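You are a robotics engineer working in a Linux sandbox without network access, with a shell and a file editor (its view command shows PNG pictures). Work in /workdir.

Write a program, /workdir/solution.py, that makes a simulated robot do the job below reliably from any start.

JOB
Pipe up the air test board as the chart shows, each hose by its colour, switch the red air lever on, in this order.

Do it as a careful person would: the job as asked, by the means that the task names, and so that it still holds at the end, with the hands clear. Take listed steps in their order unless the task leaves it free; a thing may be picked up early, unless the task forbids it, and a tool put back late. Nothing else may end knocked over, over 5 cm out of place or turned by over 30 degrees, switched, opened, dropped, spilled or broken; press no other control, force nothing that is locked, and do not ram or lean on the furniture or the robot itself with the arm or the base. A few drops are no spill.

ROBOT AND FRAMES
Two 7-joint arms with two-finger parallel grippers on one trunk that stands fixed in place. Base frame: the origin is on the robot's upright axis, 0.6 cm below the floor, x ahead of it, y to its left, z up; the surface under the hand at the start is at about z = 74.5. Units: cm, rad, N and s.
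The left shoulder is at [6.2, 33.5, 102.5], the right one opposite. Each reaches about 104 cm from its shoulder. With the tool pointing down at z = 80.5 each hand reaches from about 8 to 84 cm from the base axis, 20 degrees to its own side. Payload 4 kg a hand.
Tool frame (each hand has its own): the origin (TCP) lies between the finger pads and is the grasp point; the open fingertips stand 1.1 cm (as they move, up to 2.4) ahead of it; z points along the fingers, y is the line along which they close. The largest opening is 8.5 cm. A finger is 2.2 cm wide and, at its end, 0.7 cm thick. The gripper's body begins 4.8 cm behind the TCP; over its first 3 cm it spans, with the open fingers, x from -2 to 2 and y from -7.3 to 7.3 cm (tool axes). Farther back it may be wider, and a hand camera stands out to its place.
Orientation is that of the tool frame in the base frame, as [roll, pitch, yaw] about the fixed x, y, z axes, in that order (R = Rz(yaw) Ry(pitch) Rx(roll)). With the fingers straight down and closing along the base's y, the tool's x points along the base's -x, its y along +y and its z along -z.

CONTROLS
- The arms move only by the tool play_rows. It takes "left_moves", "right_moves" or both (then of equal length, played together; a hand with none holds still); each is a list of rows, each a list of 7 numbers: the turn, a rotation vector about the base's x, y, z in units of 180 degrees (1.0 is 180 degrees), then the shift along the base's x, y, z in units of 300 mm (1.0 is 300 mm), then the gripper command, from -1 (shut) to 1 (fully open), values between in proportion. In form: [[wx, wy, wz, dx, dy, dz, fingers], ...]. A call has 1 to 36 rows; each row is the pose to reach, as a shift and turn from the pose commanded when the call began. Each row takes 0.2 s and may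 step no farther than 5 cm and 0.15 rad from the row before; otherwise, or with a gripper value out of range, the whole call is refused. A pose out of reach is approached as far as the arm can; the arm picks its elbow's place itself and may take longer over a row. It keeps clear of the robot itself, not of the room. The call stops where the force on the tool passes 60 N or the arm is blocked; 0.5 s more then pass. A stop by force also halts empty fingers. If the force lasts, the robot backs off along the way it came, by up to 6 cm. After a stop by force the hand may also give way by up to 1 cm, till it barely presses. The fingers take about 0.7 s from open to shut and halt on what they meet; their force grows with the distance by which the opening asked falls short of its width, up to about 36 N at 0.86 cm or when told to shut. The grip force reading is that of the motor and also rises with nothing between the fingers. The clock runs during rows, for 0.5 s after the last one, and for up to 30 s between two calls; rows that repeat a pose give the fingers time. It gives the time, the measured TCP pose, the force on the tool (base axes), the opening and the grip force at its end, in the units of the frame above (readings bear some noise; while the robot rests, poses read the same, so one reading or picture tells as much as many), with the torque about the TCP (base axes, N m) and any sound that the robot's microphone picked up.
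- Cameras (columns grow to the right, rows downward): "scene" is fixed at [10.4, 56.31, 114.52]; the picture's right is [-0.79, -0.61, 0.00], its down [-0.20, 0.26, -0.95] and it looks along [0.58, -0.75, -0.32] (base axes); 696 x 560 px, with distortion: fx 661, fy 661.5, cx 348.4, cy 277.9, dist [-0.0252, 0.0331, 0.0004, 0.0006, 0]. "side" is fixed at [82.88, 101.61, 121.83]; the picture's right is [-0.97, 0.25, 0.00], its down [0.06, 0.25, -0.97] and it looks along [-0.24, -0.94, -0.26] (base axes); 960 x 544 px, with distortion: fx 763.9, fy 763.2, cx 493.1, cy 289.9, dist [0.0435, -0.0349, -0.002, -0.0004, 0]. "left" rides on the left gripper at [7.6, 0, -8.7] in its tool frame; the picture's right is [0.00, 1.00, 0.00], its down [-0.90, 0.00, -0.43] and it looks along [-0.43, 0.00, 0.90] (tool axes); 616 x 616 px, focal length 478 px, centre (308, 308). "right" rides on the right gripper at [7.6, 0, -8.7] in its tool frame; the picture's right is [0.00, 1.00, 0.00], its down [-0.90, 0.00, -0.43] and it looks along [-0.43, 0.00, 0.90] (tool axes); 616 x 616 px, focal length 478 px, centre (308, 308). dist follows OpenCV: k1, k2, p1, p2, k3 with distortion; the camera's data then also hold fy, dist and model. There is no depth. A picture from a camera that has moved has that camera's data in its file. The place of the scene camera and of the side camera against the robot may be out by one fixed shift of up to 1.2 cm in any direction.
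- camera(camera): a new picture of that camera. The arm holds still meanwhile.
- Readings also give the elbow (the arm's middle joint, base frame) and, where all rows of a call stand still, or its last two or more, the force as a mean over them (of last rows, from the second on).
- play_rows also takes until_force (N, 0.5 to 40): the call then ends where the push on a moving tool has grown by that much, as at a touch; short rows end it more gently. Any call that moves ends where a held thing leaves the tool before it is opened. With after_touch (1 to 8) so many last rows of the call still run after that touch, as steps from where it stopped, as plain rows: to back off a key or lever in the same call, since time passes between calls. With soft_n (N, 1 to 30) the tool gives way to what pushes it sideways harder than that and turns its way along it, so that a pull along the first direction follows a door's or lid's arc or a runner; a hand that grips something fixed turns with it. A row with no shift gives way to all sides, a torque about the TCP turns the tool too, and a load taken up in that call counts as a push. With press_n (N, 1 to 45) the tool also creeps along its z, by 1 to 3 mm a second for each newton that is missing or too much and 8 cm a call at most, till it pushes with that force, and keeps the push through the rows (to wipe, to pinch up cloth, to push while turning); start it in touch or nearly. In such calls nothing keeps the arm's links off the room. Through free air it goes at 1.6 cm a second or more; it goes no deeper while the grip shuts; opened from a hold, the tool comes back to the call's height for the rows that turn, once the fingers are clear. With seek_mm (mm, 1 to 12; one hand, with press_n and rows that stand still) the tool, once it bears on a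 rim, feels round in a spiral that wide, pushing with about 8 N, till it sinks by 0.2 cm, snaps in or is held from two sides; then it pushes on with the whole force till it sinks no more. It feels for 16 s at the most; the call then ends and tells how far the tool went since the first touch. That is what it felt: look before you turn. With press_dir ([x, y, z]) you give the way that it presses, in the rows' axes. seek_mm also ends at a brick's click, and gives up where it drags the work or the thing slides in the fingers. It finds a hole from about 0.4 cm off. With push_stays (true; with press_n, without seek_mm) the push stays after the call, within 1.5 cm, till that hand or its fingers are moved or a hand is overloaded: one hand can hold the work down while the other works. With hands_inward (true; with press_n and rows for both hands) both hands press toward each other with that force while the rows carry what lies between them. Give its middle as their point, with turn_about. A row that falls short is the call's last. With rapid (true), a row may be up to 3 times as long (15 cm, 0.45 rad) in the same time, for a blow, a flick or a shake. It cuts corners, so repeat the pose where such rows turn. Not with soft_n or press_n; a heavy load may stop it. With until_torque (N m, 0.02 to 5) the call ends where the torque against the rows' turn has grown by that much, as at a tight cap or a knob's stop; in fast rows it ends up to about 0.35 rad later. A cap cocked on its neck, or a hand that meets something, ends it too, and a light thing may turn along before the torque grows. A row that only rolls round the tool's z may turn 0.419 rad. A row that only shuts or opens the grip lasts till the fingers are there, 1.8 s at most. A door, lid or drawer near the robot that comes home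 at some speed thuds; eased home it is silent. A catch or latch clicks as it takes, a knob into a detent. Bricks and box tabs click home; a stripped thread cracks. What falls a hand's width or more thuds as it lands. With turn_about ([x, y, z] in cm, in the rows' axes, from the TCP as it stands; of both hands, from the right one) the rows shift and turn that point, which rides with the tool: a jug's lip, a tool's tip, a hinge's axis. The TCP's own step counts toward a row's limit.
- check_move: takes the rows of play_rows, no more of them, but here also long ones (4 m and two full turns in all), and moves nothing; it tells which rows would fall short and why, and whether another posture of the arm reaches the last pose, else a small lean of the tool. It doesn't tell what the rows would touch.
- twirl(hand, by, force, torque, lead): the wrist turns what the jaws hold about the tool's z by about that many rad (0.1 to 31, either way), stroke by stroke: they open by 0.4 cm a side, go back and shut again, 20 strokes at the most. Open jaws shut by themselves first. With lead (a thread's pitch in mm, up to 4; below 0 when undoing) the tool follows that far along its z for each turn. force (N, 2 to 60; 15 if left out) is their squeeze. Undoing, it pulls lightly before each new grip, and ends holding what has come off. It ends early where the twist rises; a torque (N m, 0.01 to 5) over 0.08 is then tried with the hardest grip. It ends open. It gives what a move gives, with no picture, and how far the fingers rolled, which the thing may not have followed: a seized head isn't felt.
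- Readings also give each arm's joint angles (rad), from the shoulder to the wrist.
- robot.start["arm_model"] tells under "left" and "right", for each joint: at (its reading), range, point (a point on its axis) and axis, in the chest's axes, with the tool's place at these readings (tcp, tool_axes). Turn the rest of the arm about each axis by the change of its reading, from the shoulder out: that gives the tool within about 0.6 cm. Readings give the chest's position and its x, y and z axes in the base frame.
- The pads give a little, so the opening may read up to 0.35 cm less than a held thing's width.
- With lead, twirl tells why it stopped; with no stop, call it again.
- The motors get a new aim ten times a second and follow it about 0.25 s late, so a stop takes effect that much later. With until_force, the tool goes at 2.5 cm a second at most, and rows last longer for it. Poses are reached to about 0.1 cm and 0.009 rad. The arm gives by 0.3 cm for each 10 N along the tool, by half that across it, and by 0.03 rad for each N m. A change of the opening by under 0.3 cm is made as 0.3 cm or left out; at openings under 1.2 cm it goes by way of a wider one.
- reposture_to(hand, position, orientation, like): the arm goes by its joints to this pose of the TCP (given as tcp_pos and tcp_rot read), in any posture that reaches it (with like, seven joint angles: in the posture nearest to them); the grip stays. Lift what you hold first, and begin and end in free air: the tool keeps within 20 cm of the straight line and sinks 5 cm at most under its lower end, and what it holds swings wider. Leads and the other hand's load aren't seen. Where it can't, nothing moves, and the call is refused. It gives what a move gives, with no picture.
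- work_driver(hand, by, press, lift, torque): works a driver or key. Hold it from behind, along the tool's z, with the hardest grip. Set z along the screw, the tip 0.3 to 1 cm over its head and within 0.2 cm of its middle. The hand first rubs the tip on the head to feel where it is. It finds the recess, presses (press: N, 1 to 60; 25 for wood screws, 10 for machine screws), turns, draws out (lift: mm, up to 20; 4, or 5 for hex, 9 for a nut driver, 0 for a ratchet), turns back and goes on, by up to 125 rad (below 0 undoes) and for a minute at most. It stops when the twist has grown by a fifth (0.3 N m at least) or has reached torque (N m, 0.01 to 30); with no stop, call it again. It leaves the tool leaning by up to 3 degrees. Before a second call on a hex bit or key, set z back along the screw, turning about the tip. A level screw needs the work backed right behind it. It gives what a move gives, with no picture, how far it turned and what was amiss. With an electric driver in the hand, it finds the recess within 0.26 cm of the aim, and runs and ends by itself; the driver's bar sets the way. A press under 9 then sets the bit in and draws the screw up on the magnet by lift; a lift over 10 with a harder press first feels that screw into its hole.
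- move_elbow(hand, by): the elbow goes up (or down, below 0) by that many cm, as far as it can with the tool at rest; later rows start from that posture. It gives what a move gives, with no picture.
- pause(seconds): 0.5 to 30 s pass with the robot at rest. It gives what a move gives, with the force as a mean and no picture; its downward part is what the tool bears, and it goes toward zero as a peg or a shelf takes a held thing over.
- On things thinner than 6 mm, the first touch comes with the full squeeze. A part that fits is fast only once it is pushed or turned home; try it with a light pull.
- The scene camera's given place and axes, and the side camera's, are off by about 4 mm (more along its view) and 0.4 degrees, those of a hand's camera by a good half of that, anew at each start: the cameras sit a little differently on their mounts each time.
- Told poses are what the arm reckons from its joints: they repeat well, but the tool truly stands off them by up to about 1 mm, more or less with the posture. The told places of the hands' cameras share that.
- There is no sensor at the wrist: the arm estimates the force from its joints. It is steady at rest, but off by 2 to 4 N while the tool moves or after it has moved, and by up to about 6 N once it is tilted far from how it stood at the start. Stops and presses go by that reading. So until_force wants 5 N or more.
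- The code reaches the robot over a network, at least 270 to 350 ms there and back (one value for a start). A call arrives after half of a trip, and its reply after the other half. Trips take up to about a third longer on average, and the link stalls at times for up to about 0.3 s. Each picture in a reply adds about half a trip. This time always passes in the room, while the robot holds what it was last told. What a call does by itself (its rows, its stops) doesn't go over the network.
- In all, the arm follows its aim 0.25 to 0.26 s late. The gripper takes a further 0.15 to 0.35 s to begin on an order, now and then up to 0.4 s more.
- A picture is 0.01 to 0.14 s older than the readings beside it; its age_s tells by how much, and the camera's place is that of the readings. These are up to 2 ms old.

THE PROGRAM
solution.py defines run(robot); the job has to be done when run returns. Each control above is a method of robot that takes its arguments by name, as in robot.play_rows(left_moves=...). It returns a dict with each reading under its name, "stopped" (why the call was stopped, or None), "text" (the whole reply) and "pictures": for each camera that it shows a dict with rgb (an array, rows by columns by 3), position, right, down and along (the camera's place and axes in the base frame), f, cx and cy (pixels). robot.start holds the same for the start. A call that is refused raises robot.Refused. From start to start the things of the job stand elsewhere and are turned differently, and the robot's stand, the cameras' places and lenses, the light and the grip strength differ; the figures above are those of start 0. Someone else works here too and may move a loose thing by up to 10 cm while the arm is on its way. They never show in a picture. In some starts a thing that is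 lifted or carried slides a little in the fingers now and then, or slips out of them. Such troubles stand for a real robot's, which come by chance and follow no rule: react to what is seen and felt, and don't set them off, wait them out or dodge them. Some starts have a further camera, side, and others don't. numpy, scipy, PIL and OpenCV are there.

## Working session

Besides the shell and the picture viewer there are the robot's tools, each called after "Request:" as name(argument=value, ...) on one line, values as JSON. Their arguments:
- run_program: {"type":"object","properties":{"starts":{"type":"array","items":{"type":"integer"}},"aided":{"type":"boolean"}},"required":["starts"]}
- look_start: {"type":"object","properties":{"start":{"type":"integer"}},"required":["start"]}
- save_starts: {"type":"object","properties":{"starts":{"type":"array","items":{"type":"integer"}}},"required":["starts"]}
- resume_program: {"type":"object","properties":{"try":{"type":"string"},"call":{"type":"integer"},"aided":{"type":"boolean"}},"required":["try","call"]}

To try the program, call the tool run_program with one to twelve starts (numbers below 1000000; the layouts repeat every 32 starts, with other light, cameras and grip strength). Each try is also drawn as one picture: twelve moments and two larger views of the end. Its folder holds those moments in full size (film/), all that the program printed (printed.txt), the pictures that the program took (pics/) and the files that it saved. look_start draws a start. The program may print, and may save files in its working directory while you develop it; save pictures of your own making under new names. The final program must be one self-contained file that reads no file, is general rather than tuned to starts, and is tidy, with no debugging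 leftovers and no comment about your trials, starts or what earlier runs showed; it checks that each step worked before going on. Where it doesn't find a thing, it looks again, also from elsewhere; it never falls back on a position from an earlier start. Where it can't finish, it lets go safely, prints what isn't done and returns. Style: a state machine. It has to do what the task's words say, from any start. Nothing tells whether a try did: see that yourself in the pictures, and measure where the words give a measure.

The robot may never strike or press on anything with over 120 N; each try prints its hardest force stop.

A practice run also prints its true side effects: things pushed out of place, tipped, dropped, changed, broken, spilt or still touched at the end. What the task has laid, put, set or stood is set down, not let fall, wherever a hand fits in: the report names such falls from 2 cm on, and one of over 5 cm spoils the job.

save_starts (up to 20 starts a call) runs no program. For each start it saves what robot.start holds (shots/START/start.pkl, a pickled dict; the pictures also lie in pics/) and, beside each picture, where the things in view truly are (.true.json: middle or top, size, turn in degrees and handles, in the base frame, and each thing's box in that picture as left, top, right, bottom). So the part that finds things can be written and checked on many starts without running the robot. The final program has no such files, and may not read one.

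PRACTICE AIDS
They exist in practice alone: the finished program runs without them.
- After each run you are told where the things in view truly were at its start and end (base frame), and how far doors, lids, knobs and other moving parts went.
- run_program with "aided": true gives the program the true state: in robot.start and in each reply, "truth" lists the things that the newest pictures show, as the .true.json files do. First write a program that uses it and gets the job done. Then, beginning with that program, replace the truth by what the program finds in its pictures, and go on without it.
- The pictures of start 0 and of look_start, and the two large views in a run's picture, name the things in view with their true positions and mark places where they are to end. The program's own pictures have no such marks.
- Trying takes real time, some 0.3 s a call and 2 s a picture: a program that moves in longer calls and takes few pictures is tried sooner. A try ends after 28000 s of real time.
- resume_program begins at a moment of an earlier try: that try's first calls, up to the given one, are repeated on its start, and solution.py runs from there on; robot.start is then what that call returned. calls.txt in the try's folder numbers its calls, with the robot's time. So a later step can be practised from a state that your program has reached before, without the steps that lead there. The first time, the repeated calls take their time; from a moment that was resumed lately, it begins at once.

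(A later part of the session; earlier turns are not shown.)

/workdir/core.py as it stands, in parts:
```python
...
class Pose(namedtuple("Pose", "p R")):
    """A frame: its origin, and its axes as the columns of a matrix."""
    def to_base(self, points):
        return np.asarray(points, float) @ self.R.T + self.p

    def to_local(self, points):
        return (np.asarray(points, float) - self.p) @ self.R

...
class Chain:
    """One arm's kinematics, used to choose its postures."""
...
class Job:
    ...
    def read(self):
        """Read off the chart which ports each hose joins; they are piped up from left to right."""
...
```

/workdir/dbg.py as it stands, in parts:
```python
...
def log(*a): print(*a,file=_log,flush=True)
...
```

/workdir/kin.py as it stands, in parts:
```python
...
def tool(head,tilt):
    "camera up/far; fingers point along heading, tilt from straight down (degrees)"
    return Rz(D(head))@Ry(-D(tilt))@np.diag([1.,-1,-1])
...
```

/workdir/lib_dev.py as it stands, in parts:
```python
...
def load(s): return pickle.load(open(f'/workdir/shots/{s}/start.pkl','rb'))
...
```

View /workdir/v/a.png

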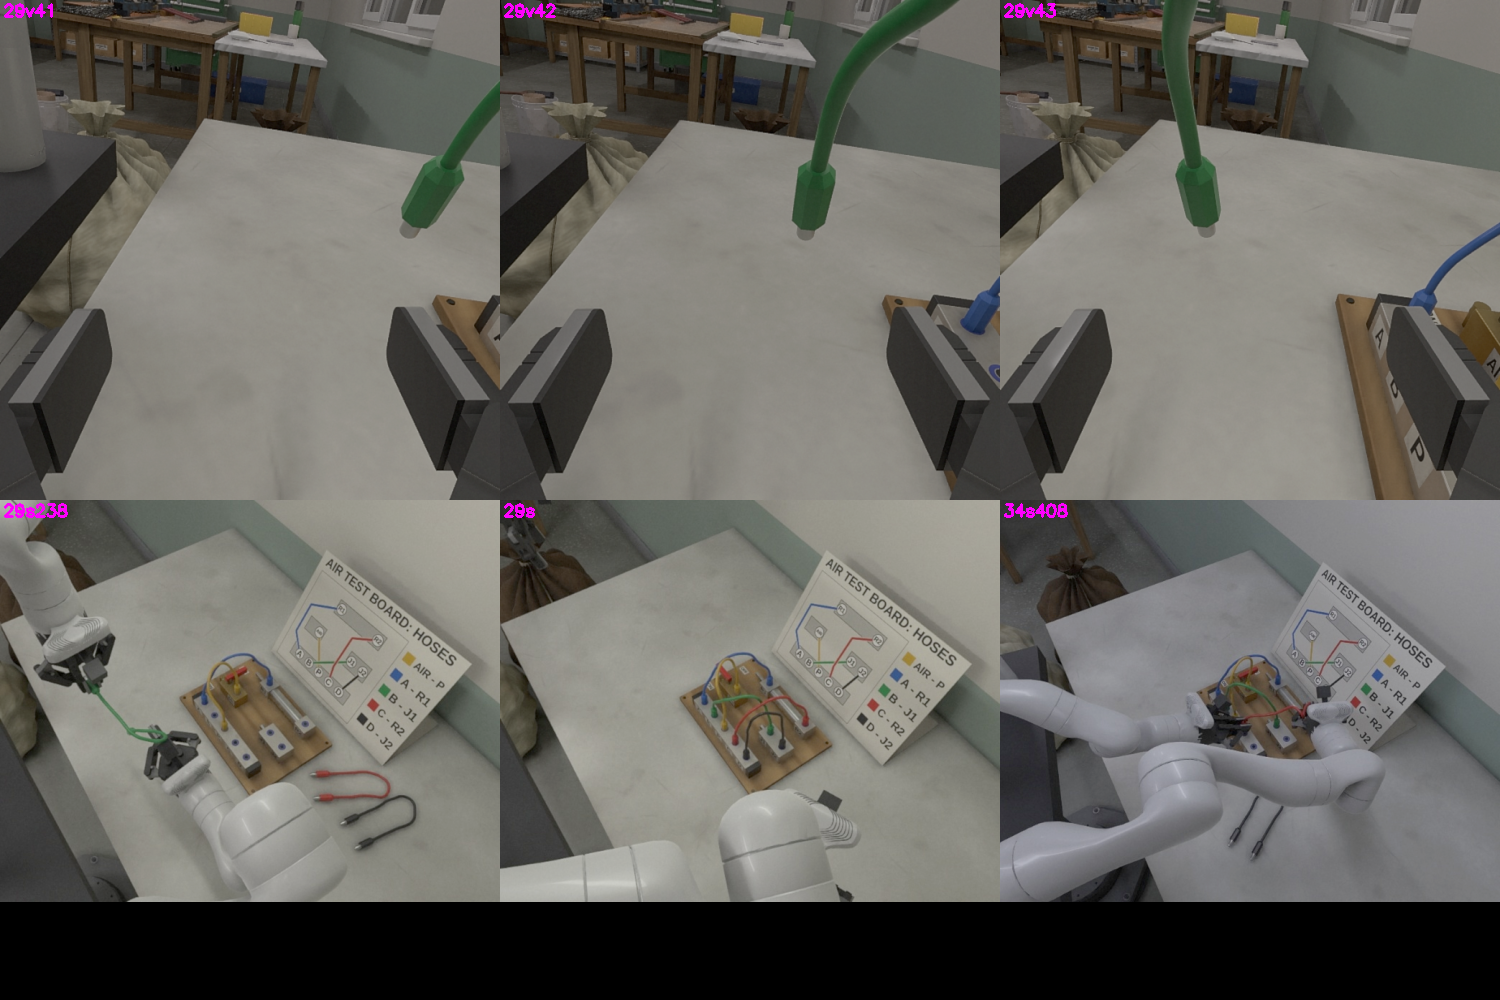

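```bash
cd /workdir && python3 - <<'E'
from lib_dev import *
from core import *
for s in range(32):
    P=load(s)['pictures']; print(s,np.round(P['scene']['position']),np.round(P['side']['position']) if 'side' in P else '',end=' | ' if s%3!=2 else '\n')
st=load(29); ch=Chain(st,'right'); print(); print(ch.low,ch.high)
def pts(ch,q):
    turns = Rotation.from_rotvec(ch.axes * (q - ch.zero)[:, None]).as_matrix(); link=Pose(np.zeros(3),np.eye(3)); o=[]
    for point,spin in zip(ch.points,turns):
        o.append(link.to_base(point)); link=Pose(o[-1]-link.R@spin@point,link.R@spin)
    return np.array(o),Pose(link.to_base(ch.tool.p),link.R@ch.tool.R)
p,T=pts(ch,np.array([-0.87,0.89,-0.23,1.44,2.28,-1.89,-0.57])); print(p[[1,3,5]],T.p); print('elbow,wrist in tool',T.to_local(p[[3,5]]))
import re,glob
R=[]
for f in glob.glob('runs/01[5-9]_*/log.txt'):
    for m in re.finditer(r'#(\d+) \w+ t\d+ (\w) .*? q \[(.*?)\]',open(f).read()):
        q=np.array(m[3].split(),float)
        if abs(q[5])>1.86: R.append((abs(q[5]),q[5],q[6],m[2],f[5:-8],m[1]))
R.sort(); print(len(R)); print([tuple(map(str,r[1:])) for r in R[-14:]])
E
```

```text
0 [ 10.  56. 115.] [ 83. 102. 122.] | 1 [ 25.  69. 140.] [  6. 146. 146.] | 2 [ 18. -70. 118.] [ -3.  98. 142.]
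3 [  9.  60. 142.] [-42. 126. 133.] | 4 [ -8. -73. 125.] [ 15.  44. 125.] | 5 [ 37.  68. 149.] [  2. 147. 139.]
6 [ 14.  62. 140.] [-11. 135. 151.] | 7 [ 13. -60. 148.] [ 20.  72. 120.] | 8 [ 24.  62. 158.] [ -0. 112. 127.]
9 [ 51. -61. 163.] [  5.  65. 116.] | 10 [ 17. -66. 154.] [ 17.  70. 124.] | 11 [ -4.  69. 122.] [ 52. 131. 133.]
12 [ 21.  63. 138.] [-31. 120. 152.] | 13 [ 19.  73. 109.] [-12. 132. 151.] | 14 [ 43.  76. 148.] [  2. 149. 149.]
15 [ 46. -53. 158.] [  7.  77. 123.] | 16 [ -9. 125. 194.] [ 12.  82. 123.] | 17 [ 18.  76. 122.] [-13. 138. 154.]
18 [ 55.  51. 172.] [ 22.  80. 113.] | 19 [ -7.  68. 112.] [ -7. 156. 126.] | 20 [ 16.  58. 143.] [ 28. 151. 138.]
21 [ 33. -66. 166.] [-16. 129. 157.] | 22 [  4. -71. 118.] [ 28.  76. 118.] | 23 [ 93.  45. 164.] [  0. 100. 118.]
24 [ 87. -43. 161.] [ 11. -53. 131.] | 25 [  2.  65. 114.] [-49. 118. 130.] | 26 [ -1.  61. 115.] [-53. 112. 132.]
27 [ -0.  59. 115.] [ 63.  78. 115.] | 28 [ 72.  71. 152.] [  7. 109. 136.] | 29 [ 31. -50. 168.] [  4.  64. 118.]
30 [ 38.  63. 161.] [ 10. 112. 139.] | 31 [ 42. -63. 162.] [ 22.  67. 129.] | 
[-3.05 -2.2  -3.05  0.03 -3.05 -2.04 -3.05] [3.05 2.2  3.05 2.53 3.05 2.04 3.05]
[[  5.58 -33.34 102.48]
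 [ 26.59 -58.27 129.08]
 [ 46.79 -70.26 108.18]] [ 47.11 -39.5  104.77]
elbow,wrist in tool [[ 25.05 -16.5  -21.54]
 [  0.01   0.01 -30.95]]
14
[('-1.87', '-0.84', 'r', '016_start14', '399'), ('-1.89', '-0.57', 'r', '019_start29', '245'), ('-1.89', '-0.57', 'r', '019_start29', '248'), ('-1.9', '-0.83', 'r', '018_start4', '95'), ('-1.9', '-0.56', 'r', '018_start0', '32'), ('-1.91', '-1.68', 'r', '018_start4', '446'), ('-1.91', '-1.68', 'r', '018_start4', '450'), ('-1.91', '-1.68', 'r', '018_start4', '453'), ('-1.96', '-0.66', 'r', '019_start19', '461'), ('-1.97', '-0.72', 'r', '016_start7', '343'), ('-1.99', '-0.87', 'r', '018_start4', '415'), ('-2.0', '-0.86', 'r', '016_start10', '368'), ('2.01', '-0.1', 'l', '018_start23', '152'), ('2.01', '-0.09', 'l', '018_start23', '151')]
```

```bash
cd /workdir && cat build.sh && wc -l src/*.py && cat src/a_head.py src/e_arms.py
```

```text
cd /workdir; cat src/*.py > core.py
if [ -n "$1" ]; then cat core.py dbg.py $1 > solution.py; else cp core.py solution.py; fi
python3 -c "import ast;ast.parse(open('solution.py').read())"
  110 src/a_head.py
  145 src/b_view.py
  145 src/c_board.py
  184 src/d_plug.py
  190 src/e_arms.py
  142 src/f_grips.py
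  481 src/g_job.py
 1397 total
"""Pipe up the air test board as its chart shows, then switch the air lever on.

For each hose one hand lifts a plug off the table, the other hand takes the
plug that then hangs free, and the first hand takes its plug anew, so that both
are held upright. The left hand plugs into the nearer port, the right hand into
the farther one. Units are cm, N and degrees; joint angles are in rad.
"""
from collections import namedtuple
from contextlib import suppress
from itertools import permutations, product

import cv2
import numpy as np
from scipy import ndimage
from scipy.optimize import least_squares, linear_sum_assignment
from scipy.spatial.transform import Rotation

HANDS = ("left", "right")
OTHER = {"left": "right", "right": "left"}
OUTWARD = {"left": 1, "right": -1}
COLOURS = ("yellow", "blue", "green", "red", "black")
UP = np.array([0.0, 0.0, 1.0])
ROUGH_TABLE_Z = 74.5

# The board's frame: origin in the mouth of port P, x toward the chart, y left.
PORTS = {"A": (0, 8.8), "B": (0, 4.4), "P": (0, 0), "C": (0, -4.4), "D": (0, -8.8),
         "AIR": (8, 6.8), "J1": (8, -6.8), "J2": (8, -11.2), "R1": (16, 4.5), "R2": (16, -9.5)}
PORT_HEIGHT = 4.6
RING_RADII = (0.53, 0.85)
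BLOCKS = (((-1.8, 1.8), (-12.3, 12.3), (-3.4, 0)), ((6, 10.1), (-13, -3.4), (-3.4, 0)),
          ((6, 10), (5.1, 14.2), (-3.4, 0)), ((14, 18), (-11.2, 10.1), (-3.4, 0)),
          ((7, 13.6), (9.8, 11.2), (0, 2.3)))
LEVER_PIVOT = (8, 10.5, 0)
CHART_FOOT, CHART_SLOPE = (26, 0, -PORT_HEIGHT), 60

# A plug, measured from its middle toward its steel tip.
TIP, SHOULDER, HEEL, NECK = 2.2, 0.8, -1.75, -2.2
PLUG_RADIUS, NECK_RADIUS = 0.72, 0.48


class Setback(Exception):
    """A step did not have the result that it should have; `hand` is the one at fault, if known."""

    def __init__(self, what, hand=None):
        super().__init__(what)
        self.hand = hand


# ---------------------------------------------------------------- geometry

Plug = namedtuple("Plug", "middle axis")


class Pose(namedtuple("Pose", "p R")):
    """A frame: its origin, and its axes as the columns of a matrix."""

    def to_base(self, points):
        return np.asarray(points, float) @ self.R.T + self.p

    def to_local(self, points):
        return (np.asarray(points, float) - self.p) @ self.R

    def shifted(self, by):
        return Pose(self.p + by, self.R)


def unit(vector):
    return np.asarray(vector, float) / np.linalg.norm(vector)


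def square_to(vector, axis):
    """The direction of the part of `vector` that is square to `axis`."""
    return unit(vector - (vector @ axis) * axis)


def turn(axis, degrees):
    return Rotation.from_rotvec(np.radians(degrees) * np.asarray(axis, float)).as_matrix()


def level(heading):
    """The level direction that lies `heading` degrees left of straight ahead."""
    return turn(UP, heading)[:, 0]


def heading_of(vector):
    return np.degrees(np.arctan2(vector[1], vector[0]))


def wrapped(degrees):
    return (degrees + 180) % 360 - 180


def angle_between(a, b):
    return np.degrees(np.arccos(np.clip(a @ b, -1, 1)))


def rotation_between(start, end):
    return Rotation.from_matrix(end @ start.T).as_rotvec()


def tool_axes(heading, tilt):
    """Fingers raised by `tilt` from straight down toward `heading`, camera on top."""
    return turn(UP, heading) @ turn([0, -1, 0], tilt) @ np.diag([1.0, -1.0, -1.0])


def grid(*ranges):
    """All points that combine the given coordinates, one point a row."""
    return np.stack(np.meshgrid(*ranges, indexing="ij"), -1).reshape(-1, len(ranges)).astype(float)


# ---------------------------------------------------------------- the arms

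class Chain:
    """One arm's kinematics, used to choose its postures."""

    def __init__(self, start, hand):
        model = start["arm_model"][hand]
        chest = Pose(np.array(start["chest position"]), np.array(start["chest axes"]).T)
        self.zero = np.array(model["at"])
        self.low, self.high = np.array(model["range"]).T
        self.points = chest.to_base(model["point"])
        self.axes = np.array([unit(chest.R @ axis) for axis in model["axis"]])
        self.tool = Pose(chest.to_base(model["tcp"]), chest.R @ np.array(model["tool_axes"]).T)
        self.shoulder = self.points[1]
        self.hand_length = np.linalg.norm(self.tool.p - self.points[5])
        self.length = sum(np.linalg.norm(self.points[i + 2] - self.points[i]) for i in (1, 3))

    def bearing(self, point):
        return heading_of(point - self.shoulder)

    def spare_reach(self, pose):
        """How much farther from the shoulder the wrist could be."""
        return self.length - np.linalg.norm(pose.to_base([0, 0, -self.hand_length]) - self.shoulder)

    def forward(self, joints):
        """The tool's pose and its Jacobian, with lengths in units of 30 cm."""
        turns = Rotation.from_rotvec(self.axes * (joints - self.zero)[:, None]).as_matrix()
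        link, points, axes = Pose(np.zeros(3), np.eye(3)), [], []
        for point, axis, spin in zip(self.points, self.axes, turns):
            points.append(link.to_base(point))
            axes.append(link.R @ axis)
            link = Pose(points[-1] - link.R @ spin @ point, link.R @ spin)
        tool = Pose(link.to_base(self.tool.p), link.R @ self.tool.R)
        return tool, np.vstack([np.cross(axes, tool.p - np.array(points)).T / 30, np.array(axes).T])

    def posture(self, pose, wrist):
        """Joint angles for a pose, elbow up and wrist bent to the side `wrist` (1 or -1), or None."""
        if self.spare_reach(pose) < 2.5:
            return None
        rest = np.array([0, 0.6, 0, 1.6, 0, 0.9 * wrist, 0])
        pull = np.array([0.02, 0.05, 0.5, 0.05, 0.06, 0.03, 0.04])
        low, high = self.low + 0.1, self.high - 0.1
        (low if wrist > 0 else high)[5] = 0.0
        for forearm, roll in ((0, 0), (-1, 2), (1, -2), (1.5, 0), (-1.5, 0)):
            joints = rest + [0, 0, 0, 0, forearm, 0, roll]
            for step in range(45):
                tool, jacobian = self.forward(joints)
                error = np.r_[(pose.p - tool.p) / 30, rotation_between(tool.R, pose.R)]
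                eased = jacobian * (0.02 + ramp(np.minimum(joints - low, high - joints), 0, 0.3))
                inverse = eased.T @ np.linalg.inv(eased @ jacobian.T + 1e-3 * np.eye(6))
                drift = pull * (rest - joints) * (step < 25)
                change = drift + inverse @ (error - jacobian @ drift)
                joints = np.clip(joints + change / max(1, np.abs(change).max() / 0.4), low, high)
            if np.linalg.norm(error) < 0.01:
                return joints
        return None


class Rig:
    """The robot's two arms, grippers and hand cameras."""

    def __init__(self, robot):
        self.robot = robot
        self.reading = robot.start
        self.chains = {hand: Chain(robot.start, hand) for hand in HANDS}
        self.jaws = {hand: 1.0 for hand in HANDS}
        self.mounts = {hand: np.zeros(6) for hand in HANDS}
        self.casts = {}

    def pose(self, hand):
        return Pose(np.array(self.reading[hand + "_tcp_pos"]),
                    Rotation.from_euler("xyz", self.reading[hand + "_tcp_rot"]).as_matrix())

    def force(self, hand):
        return np.array(self.reading[hand + "_contact_force"])

    def opening(self, hand):
        return self.reading[hand + "_opening"]

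    def joints(self, hand):
        return np.array(self.reading[hand + "_joint angles"])

    def heading(self, hand):
        return heading_of(self.pose(hand).R[:, 1]) + 90

    def look(self, hand):
        picture = self.robot.camera(camera=hand)["pictures"][hand]
        grippers = [(self.pose(each), self.opening(each)) for each in HANDS]
        view = View(picture, hand, grippers, self.mounts[hand], self.casts.get(hand))
        self.casts[hand] = view.cast
        return view

    def wait(self, seconds):
        self.reading = self.robot.pause(seconds=seconds)

    def row(self, hand, spin=(0, 0, 0), shift=(0, 0, 0)):
        return [*(np.asarray(spin) / np.pi).tolist(), *(np.asarray(shift) / 30).tolist(), self.jaws[hand]]

    def play(self, rows, **options):
        """Play rows, given by hand; tells why they were stopped, if they were."""
        self.reading = self.robot.play_rows(**{hand + "_moves": rows[hand] for hand in rows}, **options)
        return self.reading["stopped"]

    def grip(self, hand, opening):
        """Set the opening; 0 grips hard."""
        command = float(np.clip(opening / 4.25 - 1, -1, 1))
        if command != self.jaws[hand] or abs(self.opening(hand) - opening) > 0.5:
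            self.jaws[hand] = command
            self.play({hand: [self.row(hand)] * 3})

    def nudge_all(self, hands, shift, spin=np.zeros(3), step=0.4, **options):
        """Shift and turn the aims of some hands alike, whether or not the hands can follow."""
        count = int(np.clip(np.ceil(max(np.linalg.norm(shift) / step, np.linalg.norm(spin) / 0.145)), 1, 36))
        parts = np.arange(1, count + 1) / count
        return self.play({hand: [self.row(hand, part * spin, part * shift) for part in parts] for hand in hands},
                         **options)

    def nudge(self, hand, *motion, **options):
        return self.nudge_all([hand], *motion, **options)

    def follow(self, ways, step=2.5, **options):
        """Lead hands through equally many poses each, on straight lines, and check that they arrive."""
        tracks = {hand: [self.pose(hand)] for hand in ways}
        for goals in zip(*ways.values()):
            legs = [(track, track[-1], goal.p - track[-1].p, rotation_between(track[-1].R, goal.R))
                    for track, goal in zip(tracks.values(), goals)]
            count = int(1 + max(max(np.linalg.norm(shift) / step, np.linalg.norm(spin) / 0.11)
                                for _, _, shift, spin in legs))
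            for track, start, shift, spin in legs:
                track += [Pose(start.p + part * shift, Rotation.from_rotvec(part * spin).as_matrix() @ start.R)
                          for part in np.arange(1, count + 1) / count]
        for first in range(0, max(map(len, tracks.values())) - 1, 36):
            stopped = self.play({hand: [self.row(hand, rotation_between(track[first].R, pose.R),
                                                 pose.p - track[first].p) for pose in track[first + 1:first + 37]]
                                 for hand, track in tracks.items()}, **options)
            if stopped:
                raise Setback(f"a move was stopped ({stopped})")
        for hand, way in ways.items():
            if not self.is_at(hand, way[-1]):
                raise Setback(f"the {hand} hand fell short of its aim", hand)

    def move(self, hand, *poses, **options):
        self.follow({hand: poses}, **options)

    def turn_to(self, hand, pose):
        """Move on a straight line, turning the way round that the wrist allows."""
        start, chain = self.pose(hand), self.chains[hand]
        first, last = (chain.bearing(each.p) + wrapped(heading_of(each.R[:, 1]) + 90 - chain.bearing(each.p))
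                       for each in (start, pose))
        self.move(hand, Pose((start.p + pose.p) / 2, turn(UP, (last - first) / 2) @ start.R), pose)

    def is_at(self, hand, pose, within=0.7):
        now = self.pose(hand)
        return np.linalg.norm(pose.p - now.p) < within and np.linalg.norm(rotation_between(now.R, pose.R)) < 0.07

    def reaches(self, hand, pose, wrist=1):
        return self.chains[hand].posture(pose, wrist) is not None

    def swing(self, hand, *choices, wrist=1):
        """Go through free air, by the joints, to the first of some poses that the arm can take."""
        for pose in choices:
            joints = self.chains[hand].posture(pose, wrist)
            if joints is None:
                continue
            try:
                self.reading = self.robot.reposture_to(
                    hand=hand, position=pose.p.tolist(), like=joints.tolist(),
                    orientation=Rotation.from_matrix(pose.R).as_euler("xyz").tolist())
            except self.robot.Refused:
                if self.joints(hand)[5] * wrist > 0:
                    self.turn_to(hand, pose)
            if self.is_at(hand, pose):
                return
        raise Setback(f"a pose is out of the {hand} hand's reach")

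    def point_down(self, hand, pose):
        """Go to a pose with the fingers down. A wrist bent to the side -1 is first turned over about the TCP."""
        chain = self.chains[hand]
        for _ in range(10):
            bend, outward = self.joints(hand)[5], self.pose(hand).p - chain.shoulder
            if bend > 0.3:
                break
            hinge = chain.forward(self.joints(hand))[1][3:, 5]
            room = max(chain.hand_length + 22 - np.linalg.norm(outward), 0)
            self.nudge(hand, room * unit(outward), max(0.14, -0.42 * bend) * hinge, step=2)
        with suppress(Setback):
            self.move(hand, Pose(pose.p, tool_axes(self.heading(hand), 0)))
        self.swing(hand, pose)
```

```bash
cd /workdir && cat src/g_job.py
```

```text
# ---------------------------------------------------------------- the job

# The side to which each wrist is bent while its hand works at the board.
SIDE_ON = {"left": -1, "right": 1}
# Heading and tilt of the views from which the board is measured.
SURVEY_VIEWS = {"right": ((10, 30), (45, 40), (80, 57)), "left": ((-75, 50), (-45, 65), (0, 57))}
# Places, in the board's frame, around which hoses are looked for.
LOOKOUTS = ((-4, 24), (-4, -24), (-2, 42), (-2, -40), (0, 0), (12, 30), (12, -30), (-18, 20), (-18, -20))
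MIDDLE_LANE = -10  # the y at which the hands meet
OFFER_HEIGHT = 15.5  # of a free plug above the table
DROPS = (17.5, 12)  # of a free plug under fingers that point down, for a hold from above and an upright one
HANGING_TWIST = 0.47  # the share of a hose's sideways bend that is left while it hangs
# Where a plug is tried, ahead and left of where its port should be.
PROBES = ((0, 0), (0.35, 0), (-0.35, 0), (0, 0.3), (0, -0.3))
SETBACKS_ALLOWED = 10  # for each hose, and for each other part of the job

Hose = namedtuple("Hose", "colour ports")
Find = namedtuple("Find", "merit view part is_plug hand tilt")
Offer = namedtuple("Offer", "pose plug heading bend snags")


def best_of(ways):
    return max(ways, key=lambda way: way.merit)


def hose_bends(hose):
    """How far left of each hand's heading the hose is to bend, so that it is not twisted between its ports."""
    run = heading_of(np.subtract(PORTS[hose.ports["right"]], PORTS[hose.ports["left"]]))
    bend = 45 * np.clip(round((run + 15) / 45), -1, 1)
    return {"left": bend, "right": min(90 + bend, 90)}


class Job:
    """The state machine. Each state is a method that returns the next state."""

    def __init__(self, robot):
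        self.rig = Rig(robot)
        self.board = None
        self.table_z = ROUGH_TABLE_Z
        self.hoses = None  # those still to do, the present one first
        self.piped = []
        self.air_on = False
        self.lookouts = list(LOOKOUTS)
        self.tried = []  # places where picking the present hose was tried
        self.found = self.offer = None
        self.misses = 0  # failed tries in a row to take a free plug
        self.holds = {}
        self.doubted = None  # the hand whose hold may have caused the last setback
        self.setbacks = 0

    def run(self):
        state = self.decide
        while state:
            try:
                state = state()
            except (Setback, self.rig.robot.Refused) as setback:
                print(f"{state.__name__}: {setback}")
                self.setbacks += 1
                self.doubted = getattr(setback, "hand", None) or HANDS[self.setbacks % 2]
                state = self.regain if self.setbacks < SETBACKS_ALLOWED + 4 else self.finish

    # ------------------------------------------------------------ helpers

    @property
    def hose(self):
        return self.hoses[0]

    @property
    def yaw(self):
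        return heading_of(self.board.R[:, 0])

    def handover_spot(self, holder, height):
        """The place in front of the board where a hand holds out a hose."""
        y = MIDDLE_LANE + 8 * OUTWARD[holder]
        x = self.board.to_base([-15, y - self.board.p[1], 0])[0]
        return np.array([np.clip(x, 37, 44), y, self.table_z + height])

    def height(self, hands):
        """How far the highest of some hands is above the table."""
        return max(self.rig.pose(hand).p[2] for hand in hands) - self.table_z

    def return_to_lane(self, hands):
        """Bring hands level before the board: near the middle if they hold a hose, else out to their side."""
        x, y, _ = np.mean([self.rig.pose(hand).p for hand in hands], axis=0)
        lane = MIDDLE_LANE + np.mean([OUTWARD[hand] * (8 if hand in self.holds else 44) for hand in hands])
        nearest = 30 if hands[0] in self.holds else 48
        shift = np.array([np.clip(x, nearest, 48) - x, np.clip(y, lane - 12, lane + 12) - y, 0])
        self.rig.nudge_all(hands, shift, step=2)

    def park(self, hand):
        side = OUTWARD[hand]
        pose = Pose(np.array([44, 42 * side, self.table_z + 32]), tool_axes(-20 * side, 15))
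        if not self.rig.is_at(hand, pose, within=3):
            self.rig.swing(hand, pose)

    def look_down(self, target, distance):
        """A view from above, by the hand on the target's side; after a setback, from another angle."""
        hand = "left" if target[1] > -5 else "right"
        self.park(OTHER[hand])
        self.rig.grip(hand, 8.5)
        heading = self.rig.chains[hand].bearing(target) + (0, 25, -25)[self.setbacks % 3]
        aim = target - 0.12 * distance * level(heading)
        self.rig.swing(hand, *(viewpoint(aim, distance, heading, LOOK_DOWN + more) for more in (0, 12, -15, 25, -30)))
        return self.rig.look(hand)

    def look_from_side(self, hand, target, distance, heading, tilt):
        """A view from about the given side, as near to it as the arm gets."""
        self.park(OTHER[hand])
        self.rig.grip(hand, 8.5)
        self.rig.swing(hand, *(viewpoint(target, distance, heading + aside, tilt - steeper)
                               for steeper in (0, 15) for aside in (0, -15, 15, -30, 30)), wrist=SIDE_ON[hand])
        return self.rig.look(hand)

    def look_round(self, board):
        return [self.look_from_side(hand, board.to_base([6, -1, 0]), 29 + 9 * bool(self.piped), heading, tilt)
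                for hand, angles in SURVEY_VIEWS.items() for heading, tilt in angles]

    def holds_both_upright(self):
        return sum(hold.upright for hold in self.holds.values()) == 2

    def check_holds(self):
        for hand, hold in self.holds.items():
            if not (grips_plug if hold.upright else grips_hose)(self.rig, hand):
                raise Setback(f"the {hand} hand has lost its hold")

    def ways_to_pick(self, around, distance):
        """Look down on a place, and give each way to pick the present hose that shows there."""
        view, colour = self.look_down(around, distance), self.hose.colour
        hidden = view.cover(fixtures(self.board), 3)
        things = np.max([hidden] + [view.colour(each) for each in COLOURS], axis=0)
        for finder in (find_lying_plugs, find_hose_stretches):
            parts = [(merit + 0.1 * hose_side(view, colour, part) - 5 * clutter_beside(view, things, part)
                      - 0.5 * sum(np.linalg.norm((part.middle - place)[:2]) < 2 for place in self.tried), part)
                     for merit, part in finder(view, colour, around, hidden)]
            for merit, part in sorted(parts, key=lambda entry: -entry[0])[:3]:
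                hands = HANDS if part.middle[1] > -12 else HANDS[::-1]
                for tilt, hand in product((0, 15, -15, 30, -30, 45), hands):
                    if all(self.rig.reaches(hand, top_grasp(part, tilt).shifted(height * UP)) for height in (15, 0)):
                        yield Find(merit - 0.005 * abs(tilt), view, part, finder is find_lying_plugs, hand, tilt)
                        break

    def seen_again(self, close):
        """The plug or stretch of hose that is to be picked, as a closer view shows it."""
        (_, view, part, is_plug, _, _), colour = self.found, self.hose.colour
        if is_plug:
            sight = view.eye.p - part.middle
            fits = [fit_plug([view, close], colour, Plug(part.middle + height * sight / sight[2], part.axis),
                             slack=(2, 2, 0.5), lean=15) for height in (0, 1.2, 2.4)]
        else:
            fits = [(Plug(stretch.middle - 0.25 * UP, stretch.axis * np.sign(stretch.axis @ part.axis)),
                     merit - 0.2 * np.linalg.norm(stretch.middle - part.middle))
                    for merit, stretch in find_hose_stretches(close, colour, part.middle)]
        part, share = max(fits, key=lambda fit: fit[1], default=(None, 0))
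        if share < 0.3:
            raise Setback("the hose is not where it was seen")
        return part

    def ways_to_take(self, holder, plug, points):
        """Each way to offer a hanging hose, given by its free plug and points on it; the least twisted first."""
        rig, hand = self.rig, OTHER[holder]
        heading, now = -90 * OUTWARD[hand], rig.pose(holder)
        plug, points = Plug(now.to_local(plug.middle), plug.axis @ now.R), now.to_local(points)
        for twist in (0, -45, 45, -90, 90, -135, 135, 180):
            bend = hose_bends(self.hose)[hand] + twist
            axes = tool_axes(heading + bend + 180 - HANGING_TWIST * self.holds[holder].bend, 0)
            pose = Pose(self.handover_spot(holder, OFFER_HEIGHT) - axes @ plug.middle, axes)
            free = Plug(pose.to_base(plug.middle), axes @ plug.axis)
            grasp = side_grasp(free, heading)
            if (free.axis @ level(heading) > -0.2 and gap_between(grasp, pose) > 1
                    and lowest_point(grasp) > self.table_z + 4
                    and rig.reaches(holder, pose) and rig.reaches(hand, grasp, -1)):
                yield Offer(pose, free, heading, bend, count_within(grasp, pose.to_base(points)) > 18)

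    def port_heading(self, hand):
        """The heading with which a hand can work at its port of the present hose, with its wrist well bent."""
        chain, wrist = self.rig.chains[hand], np.sign(self.rig.joints(hand)[5])
        port = port_place(self.board, self.hose.ports[hand])
        if hand == "left":
            best = np.clip(chain.bearing(port) + 45 - self.yaw, -15, 15) if wrist > 0 else -15
            wishes = [best + more for more in (0, 10, 20, 30, 40, -10, -20) if best + more <= 25]
        else:
            wishes = range(95 if hose_bends(self.hose)["left"] > 0 else 75, 40, -10)
        for heading in self.yaw + np.array(wishes):
            if all(self.rig.reaches(hand, side_grasp(Plug(port + shift, -UP), heading), wrist)
                   for shift in (1.5 * level(self.yaw), 5 * UP - 9 * level(heading))):
                return heading
        raise Setback(f"port {self.hose.ports[hand]} is out of reach", hand)

    # ------------------------------------------------------------ states

    def decide(self):
        if self.setbacks >= SETBACKS_ALLOWED:
            return (self.finish, self.lay_down, self.let_go)[len(self.holds)]
        if self.board is None:
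            return self.survey
        if self.hoses is None:
            return self.read
        if not self.hoses:
            return self.inspect
        if not self.holds:
            return self.find
        if len(self.holds) == 1:
            return self.hold_out if self.misses < 3 else self.lay_down
        return self.line_up if self.holds_both_upright() else self.let_go

    def survey(self):
        """Find the board, then measure it and the hands' cameras against each other."""
        for y in (-8, 18, -35):
            around = np.array([62, y, ROUGH_TABLE_Z + PORT_HEIGHT])
            rough = spot_board(self.look_down(around, 42), around)
            if rough:
                break
        else:
            raise Setback("the board is not in sight")
        self.board, self.rig.mounts = survey_board(self.look_round(rough), rough)
        self.table_z = self.board.p[2] - PORT_HEIGHT
        return self.read

    def read(self):
        """Read off the chart which ports each hose joins; they are piped up from left to right."""
        for hand, aside in (("left", 5), ("left", 18), ("right", -8), ("right", 5)):
            middle = chart_frame(self.board).to_base([6, aside, 0])
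            chart = read_chart(self.look_from_side(hand, middle, 38, self.yaw, 75), self.board)
            if chart:
                hoses = [Hose(colour, dict(zip(HANDS, ports))) for colour, ports in chart.items()]
                self.hoses = sorted(hoses, key=lambda hose: -PORTS[hose.ports["right"]][1])
                return self.find
        raise Setback("the chart cannot be read")

    def find(self):
        """Look round the table for the present hose, and choose where and with which hand to lift it."""
        ways = []
        for lookout in self.lookouts:
            here = list(self.ways_to_pick(self.board.to_base([*lookout, PLUG_RADIUS - PORT_HEIGHT]), 42))
            if here and best_of(here).merit < 1.5:
                here = list(self.ways_to_pick(best_of(here).part.middle, 36))
            ways += here
            if here and best_of(here).merit >= 1.5:
                self.lookouts.sort(key=lambda each: each != lookout)
                break
        if not ways:
            raise Setback(f"the {self.hose.colour} hose is not in sight")
        self.found = best_of(ways)
        return self.pick

    def pick(self):
        """Look at the hose again from close by, take it from above and lift it clear of the table."""
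        rig, (_, view, part, _, hand, tilt) = self.rig, self.found
        self.tried.append(part.middle)
        self.misses = 0
        grasp = top_grasp(part, tilt)
        self.park(OTHER[hand])
        rig.swing(hand, *(grasp.shifted(height * UP) for height in (26, 20, 15)))
        height = (rig.pose(hand).p - grasp.p)[2]
        rig.grip(hand, 2.8)
        rig.move(hand, grasp.shifted(-5 * grasp.R[:, 2]))
        part = self.seen_again(rig.look(hand))
        grasp = top_grasp(part, tilt)
        rig.move(hand, grasp.shifted(-3 * grasp.R[:, 2]))
        if rig.nudge(hand, 3 * grasp.R[:, 2], until_force=12):
            rig.nudge(hand, -0.15 * grasp.R[:, 2])
        rig.grip(hand, 0)
        self.holds[hand] = Hold(in_tool(part, grasp), 90 * hose_side(view, self.hose.colour, part), False)
        self.check_holds()
        lifted, (x, y, z) = grasp.shifted(height * UP), self.handover_spot(hand, OFFER_HEIGHT + DROPS[0])
        y = max(y, lifted.p[1], key=lambda each: each * OUTWARD[hand])
        rig.move(hand, lifted, Pose(np.array([x, y, z]), lifted.R), step=2)
        return self.hold_out

    def hold_out(self):
        """Turn the hanging hose before the empty hand's camera, find its free plug and offer it to that hand."""
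        rig, ((holder, hold),) = self.rig, self.holds.items()
        hand, spot = OTHER[holder], self.handover_spot(holder, OFFER_HEIGHT)
        turns = OUTWARD[hand] * (np.array([-45, 0, 45]) + 25 * self.misses)
        self.misses += 1
        views, poses = [], []
        for facing in rig.chains[holder].bearing(spot) + turns:
            offset = DROPS[hold.upright] * UP - 5 * level(facing + HANGING_TWIST * hold.bend)
            pose = Pose(spot + offset, tool_axes(facing, 0))
            if views:
                rig.move(holder, pose)
                rig.wait(0.8)
            else:
                rig.point_down(holder, pose)
                rig.grip(hand, 8.5)
                stands = [viewpoint(spot, distance, -90 * OUTWARD[hand], 82) for distance in (42, 48, 32)]
                rig.swing(hand, *stands, wrist=-1)
                rig.move(hand, stands[-1])
            self.check_holds()
            views.append(rig.look(hand))
            poses.append(rig.pose(holder))
        for view, pose in zip(views, poses):
            view.carry_along(pose, poses[-1])
        plug = find_free_plug(views, self.hose.colour, Plug(spot + 3 * UP, -UP), 13, 100, poses[-1].p)
        if plug is None:
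            raise Setback("the free plug does not show")
        offers = sorted(self.ways_to_take(holder, plug, hose_points(views, self.hose.colour, plug.middle)),
                        key=lambda offer: offer.snags)
        if not offers:
            raise Setback("the free plug cannot be got at")
        self.offer = offers[(self.misses - 1) % len(offers)]
        rig.turn_to(holder, self.offer.pose)
        return self.take

    def take(self):
        """The empty hand takes the free plug from the side, so that it can be held upright."""
        rig, (holder,) = self.rig, self.holds
        hand, (_, plug, heading, bend, _) = OTHER[holder], self.offer
        before = side_grasp(plug, heading, back=6)
        views = []
        for toward_robot in (7, 2.5, -2):
            x, y, z = toward_robot * OUTWARD[hand] * before.R[:, 1]
            rig.move(hand, before.shifted([x, y, max(z, -2)]))
            views.append(rig.look(hand))
        plug = find_free_plug(views, self.hose.colour, plug, 4, 30, rig.pose(holder).p)
        if plug is None:
            raise Setback("the free plug is not where it was seen")
        rig.grip(hand, 3.6)
        rig.move(hand, side_grasp(plug, heading, back=4.5), side_grasp(plug, heading), step=1)
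        grasp = rig.pose(hand)
        rig.grip(hand, 0)
        self.holds[hand] = Hold(in_tool(plug, grasp), bend, True)
        self.check_holds()
        self.misses = 0
        return self.decide

    def let_go(self):
        """The hand whose hold will not do lowers its end beside the other one, opens and makes way."""
        rig = self.rig
        hand, keeper = sorted(HANDS, key=lambda each: self.holds[each].upright)
        hold, heading = self.holds[keeper], rig.heading(keeper)
        aside = level(heading + np.clip(hold.bend, -60, 60))
        if rig.pose(hand).p[2] > rig.pose(keeper).p[2] + (6 if grips_plug(rig, hand) else 13):
            middle = self.handover_spot(hand, 24)
            rig.follow({keeper: [upright_pose(hold, middle, heading)],
                        hand: [Pose(middle + 14 * aside + 6 * UP, rig.pose(hand).R)]})
        self.check_holds()
        del self.holds[hand]
        rig.grip(hand, 5)
        rig.nudge(hand, -6 * rig.pose(hand).R[:, 2] + 3 * aside, step=2)
        rig.nudge(hand, 20 * level(90 * OUTWARD[hand]), step=2.5)
        self.park(hand)
        return self.decide

    def line_up(self):
        """Bring both plugs upright and side by side, the way they are to stand in their ports."""
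        middle, span = self.handover_spot("right", 20), 4.5 * level(hose_bends(self.hose)["left"] - 15)
        self.rig.follow({"left": [upright_pose(self.holds["left"], middle - span, -15)],
                         "right": [upright_pose(self.holds["right"], middle + span, 90)]})
        self.check_holds()
        return self.carry

    def carry(self):
        """Bring both plugs over their ports, low and from the front right, past the hoses already there."""
        rig, board, ports = self.rig, self.board, self.hose.ports
        headings = {hand: np.full(4, self.port_heading(hand)) for hand in HANDS}
        over = {hand: np.array([*PORTS[ports[hand]], TIP + 4]) for hand in HANDS}
        lane = min([over["right"][1]] + [PORTS[port][1] - 8 for hose in self.piped for port in hose.ports.values()])
        gate = np.array([-6, lane, TIP + 6])
        span = 8 * level(hose_bends(self.hose)["left"] - 15)
        places = {"left": (gate - span + 5 * UP, gate - span, over["left"] + [-5, 0, 0], over["left"]),
                  "right": (gate + 5 * UP, gate, over["right"] + [-5, -3, 0], over["right"])}
        clear_of_right_arm = rig.chains["left"].bearing(board.to_base(gate - span)) + 40
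        headings["left"][:2] = min(headings["left"][0], clear_of_right_arm)
        rig.follow({hand: [upright_pose(self.holds[hand], place, heading)
                           for place, heading in zip(board.to_base(places[hand]), headings[hand])]
                    for hand in HANDS}, step=2)
        self.check_holds()
        return self.plug_in

    def plug_in(self):
        """Push one plug home and then the other; one that meets its port's rim is tried a little to each side."""
        rig = self.rig
        ports = {hand: port_place(self.board, self.hose.ports[hand]) for hand in HANDS}
        poses = {hand: upright_pose(self.holds[hand], ports[hand] + (TIP + 0.5) * UP, rig.heading(hand))
                 for hand in HANDS}
        rig.follow({hand: [pose] for hand, pose in poses.items()}, step=0.8)
        for hand, pose in poses.items():
            for probe in PROBES:
                if any(probe):
                    beside = pose.shifted(turn(UP, rig.heading(hand)) @ [*probe, 0.3])
                    rig.move(hand, rig.pose(hand).shifted(1.5 * UP), beside, step=0.5)
                self.check_holds()
                if push_home(rig, hand, self.holds[hand], ports[hand]):
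                    break
            else:
                raise Setback(f"the plug did not go home in port {self.hose.ports[hand]}", hand)
        self.piped.append(self.hoses.pop(0))
        self.holds.clear()
        self.tried.clear()
        self.setbacks = 0
        return self.withdraw

    def withdraw(self):
        """Let go of both plugs and back away from the hoses."""
        rig = self.rig
        for hand in HANDS:
            rig.grip(hand, 2.6)
        rig.follow({hand: [rig.pose(hand).shifted(up * UP - back * level(rig.heading(hand)))
                           for back, up in ((4, 0.5), (9, 3), (9, 23))] for hand in HANDS}, step=1.5)
        return self.decide

    def inspect(self):
        """See from all round that every plug stands in its port, before any air is let in."""
        views = self.look_round(self.board)
        self.piped = [hose for hose in self.piped if not any(
            is_unseated(views, hose.colour, port_place(self.board, port)) for port in hose.ports.values())]
        return self.switch_on if len(self.piped) == len(COLOURS) else self.finish

    def switch_on(self):
        """Push the lever round with shut fingers that lean away from the hoses, and see that it is on."""
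        rig, board = self.rig, self.board
        for lean, hand in product((0, 10, 20, 30), HANDS):
            behind = behind_lever(board, lean)
            way = (behind.shifted(board.R @ [-12, 8, 20]), behind.shifted(-5 * behind.R[:, 2]), behind)
            if all(rig.reaches(hand, pose) for pose in way):
                break
        self.park(OTHER[hand])
        rig.swing(hand, way[0])
        rig.grip(hand, 0)
        rig.move(hand, *way[1:], step=1.5)
        push_lever(rig, hand, board)
        rig.move(hand, rig.pose(hand).shifted(-8 * behind.R[:, 2]), way[0])
        angle = lever_angle(self.look_down(board.to_base(np.add(LEVER_PIVOT, (0, 5, 0))), 36), board)
        if angle is None or angle < 83:
            raise Setback("the lever is not on")
        self.air_on = True
        return self.finish

    def regain(self):
        """After a setback, see what the hands still hold, and bring them up and out of each other's way."""
        rig = self.rig
        rig.wait(1)
        self.holds = {hand: hold._replace(upright=hold.upright and grips_plug(rig, hand))
                      for hand, hold in self.holds.items() if grips_hose(rig, hand)}
        if self.holds_both_upright():
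            self.holds[self.doubted] = self.holds[self.doubted]._replace(upright=False)
        empty = [hand for hand in HANDS if hand not in self.holds]
        for hand in empty:
            if self.height([hand]) < 30:
                rig.grip(hand, 2.8)
                rig.nudge(hand, -7 * rig.pose(hand).R[:, 2], step=1.5)
                rig.nudge(hand, max(30 - self.height([hand]), 0) * UP, step=1.5)
            if gap_between(rig.pose("left"), rig.pose("right")) < 15:
                rig.nudge(hand, 8 * level(90 * OUTWARD[hand]), step=2)
        if self.holds and self.height(self.holds) < 25:
            rig.nudge_all(self.holds, 4 * UP, step=0.3)
            rig.nudge_all(self.holds, -6 * level(self.yaw), step=1)
            rig.nudge_all(self.holds, (33 - self.height(self.holds)) * UP, step=1.5)
        for hands in ([hand] for hand in HANDS) if empty else [HANDS]:
            self.return_to_lane(hands)
        return self.decide

    def lay_down(self):
        """Lay the hose that one hand holds on the table, in front of the board and to that hand's side."""
        rig, (hand,) = self.rig, self.holds
        outward = level(90 * OUTWARD[hand])
        above = Pose(self.handover_spot(hand, 26), tool_axes(-90 * OUTWARD[hand], 0))
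        self.park(OTHER[hand])
        rig.point_down(hand, above)
        rig.move(hand, above.shifted(12 * outward - 20 * UP), step=1.5)
        rig.nudge(hand, -3 * UP, until_force=12)
        self.holds.clear()
        rig.grip(hand, 4)
        rig.nudge(hand, 26 * UP, step=2)
        return self.decide

    def finish(self):
        """Leave both hands open and clear of the work, and say what is not done."""
        for hand in HANDS:
            with suppress(Setback, self.rig.robot.Refused):
                self.rig.grip(hand, 8.5)
                self.park(hand)
        for colour in COLOURS:
            if all(hose.colour != colour for hose in self.piped):
                print(f"Not done: the {colour} hose is not piped up.")
        print("All hoses are piped up and the air is on." if self.air_on else "Not done: the air is not on.")


def run(robot):
    Job(robot).run()
```

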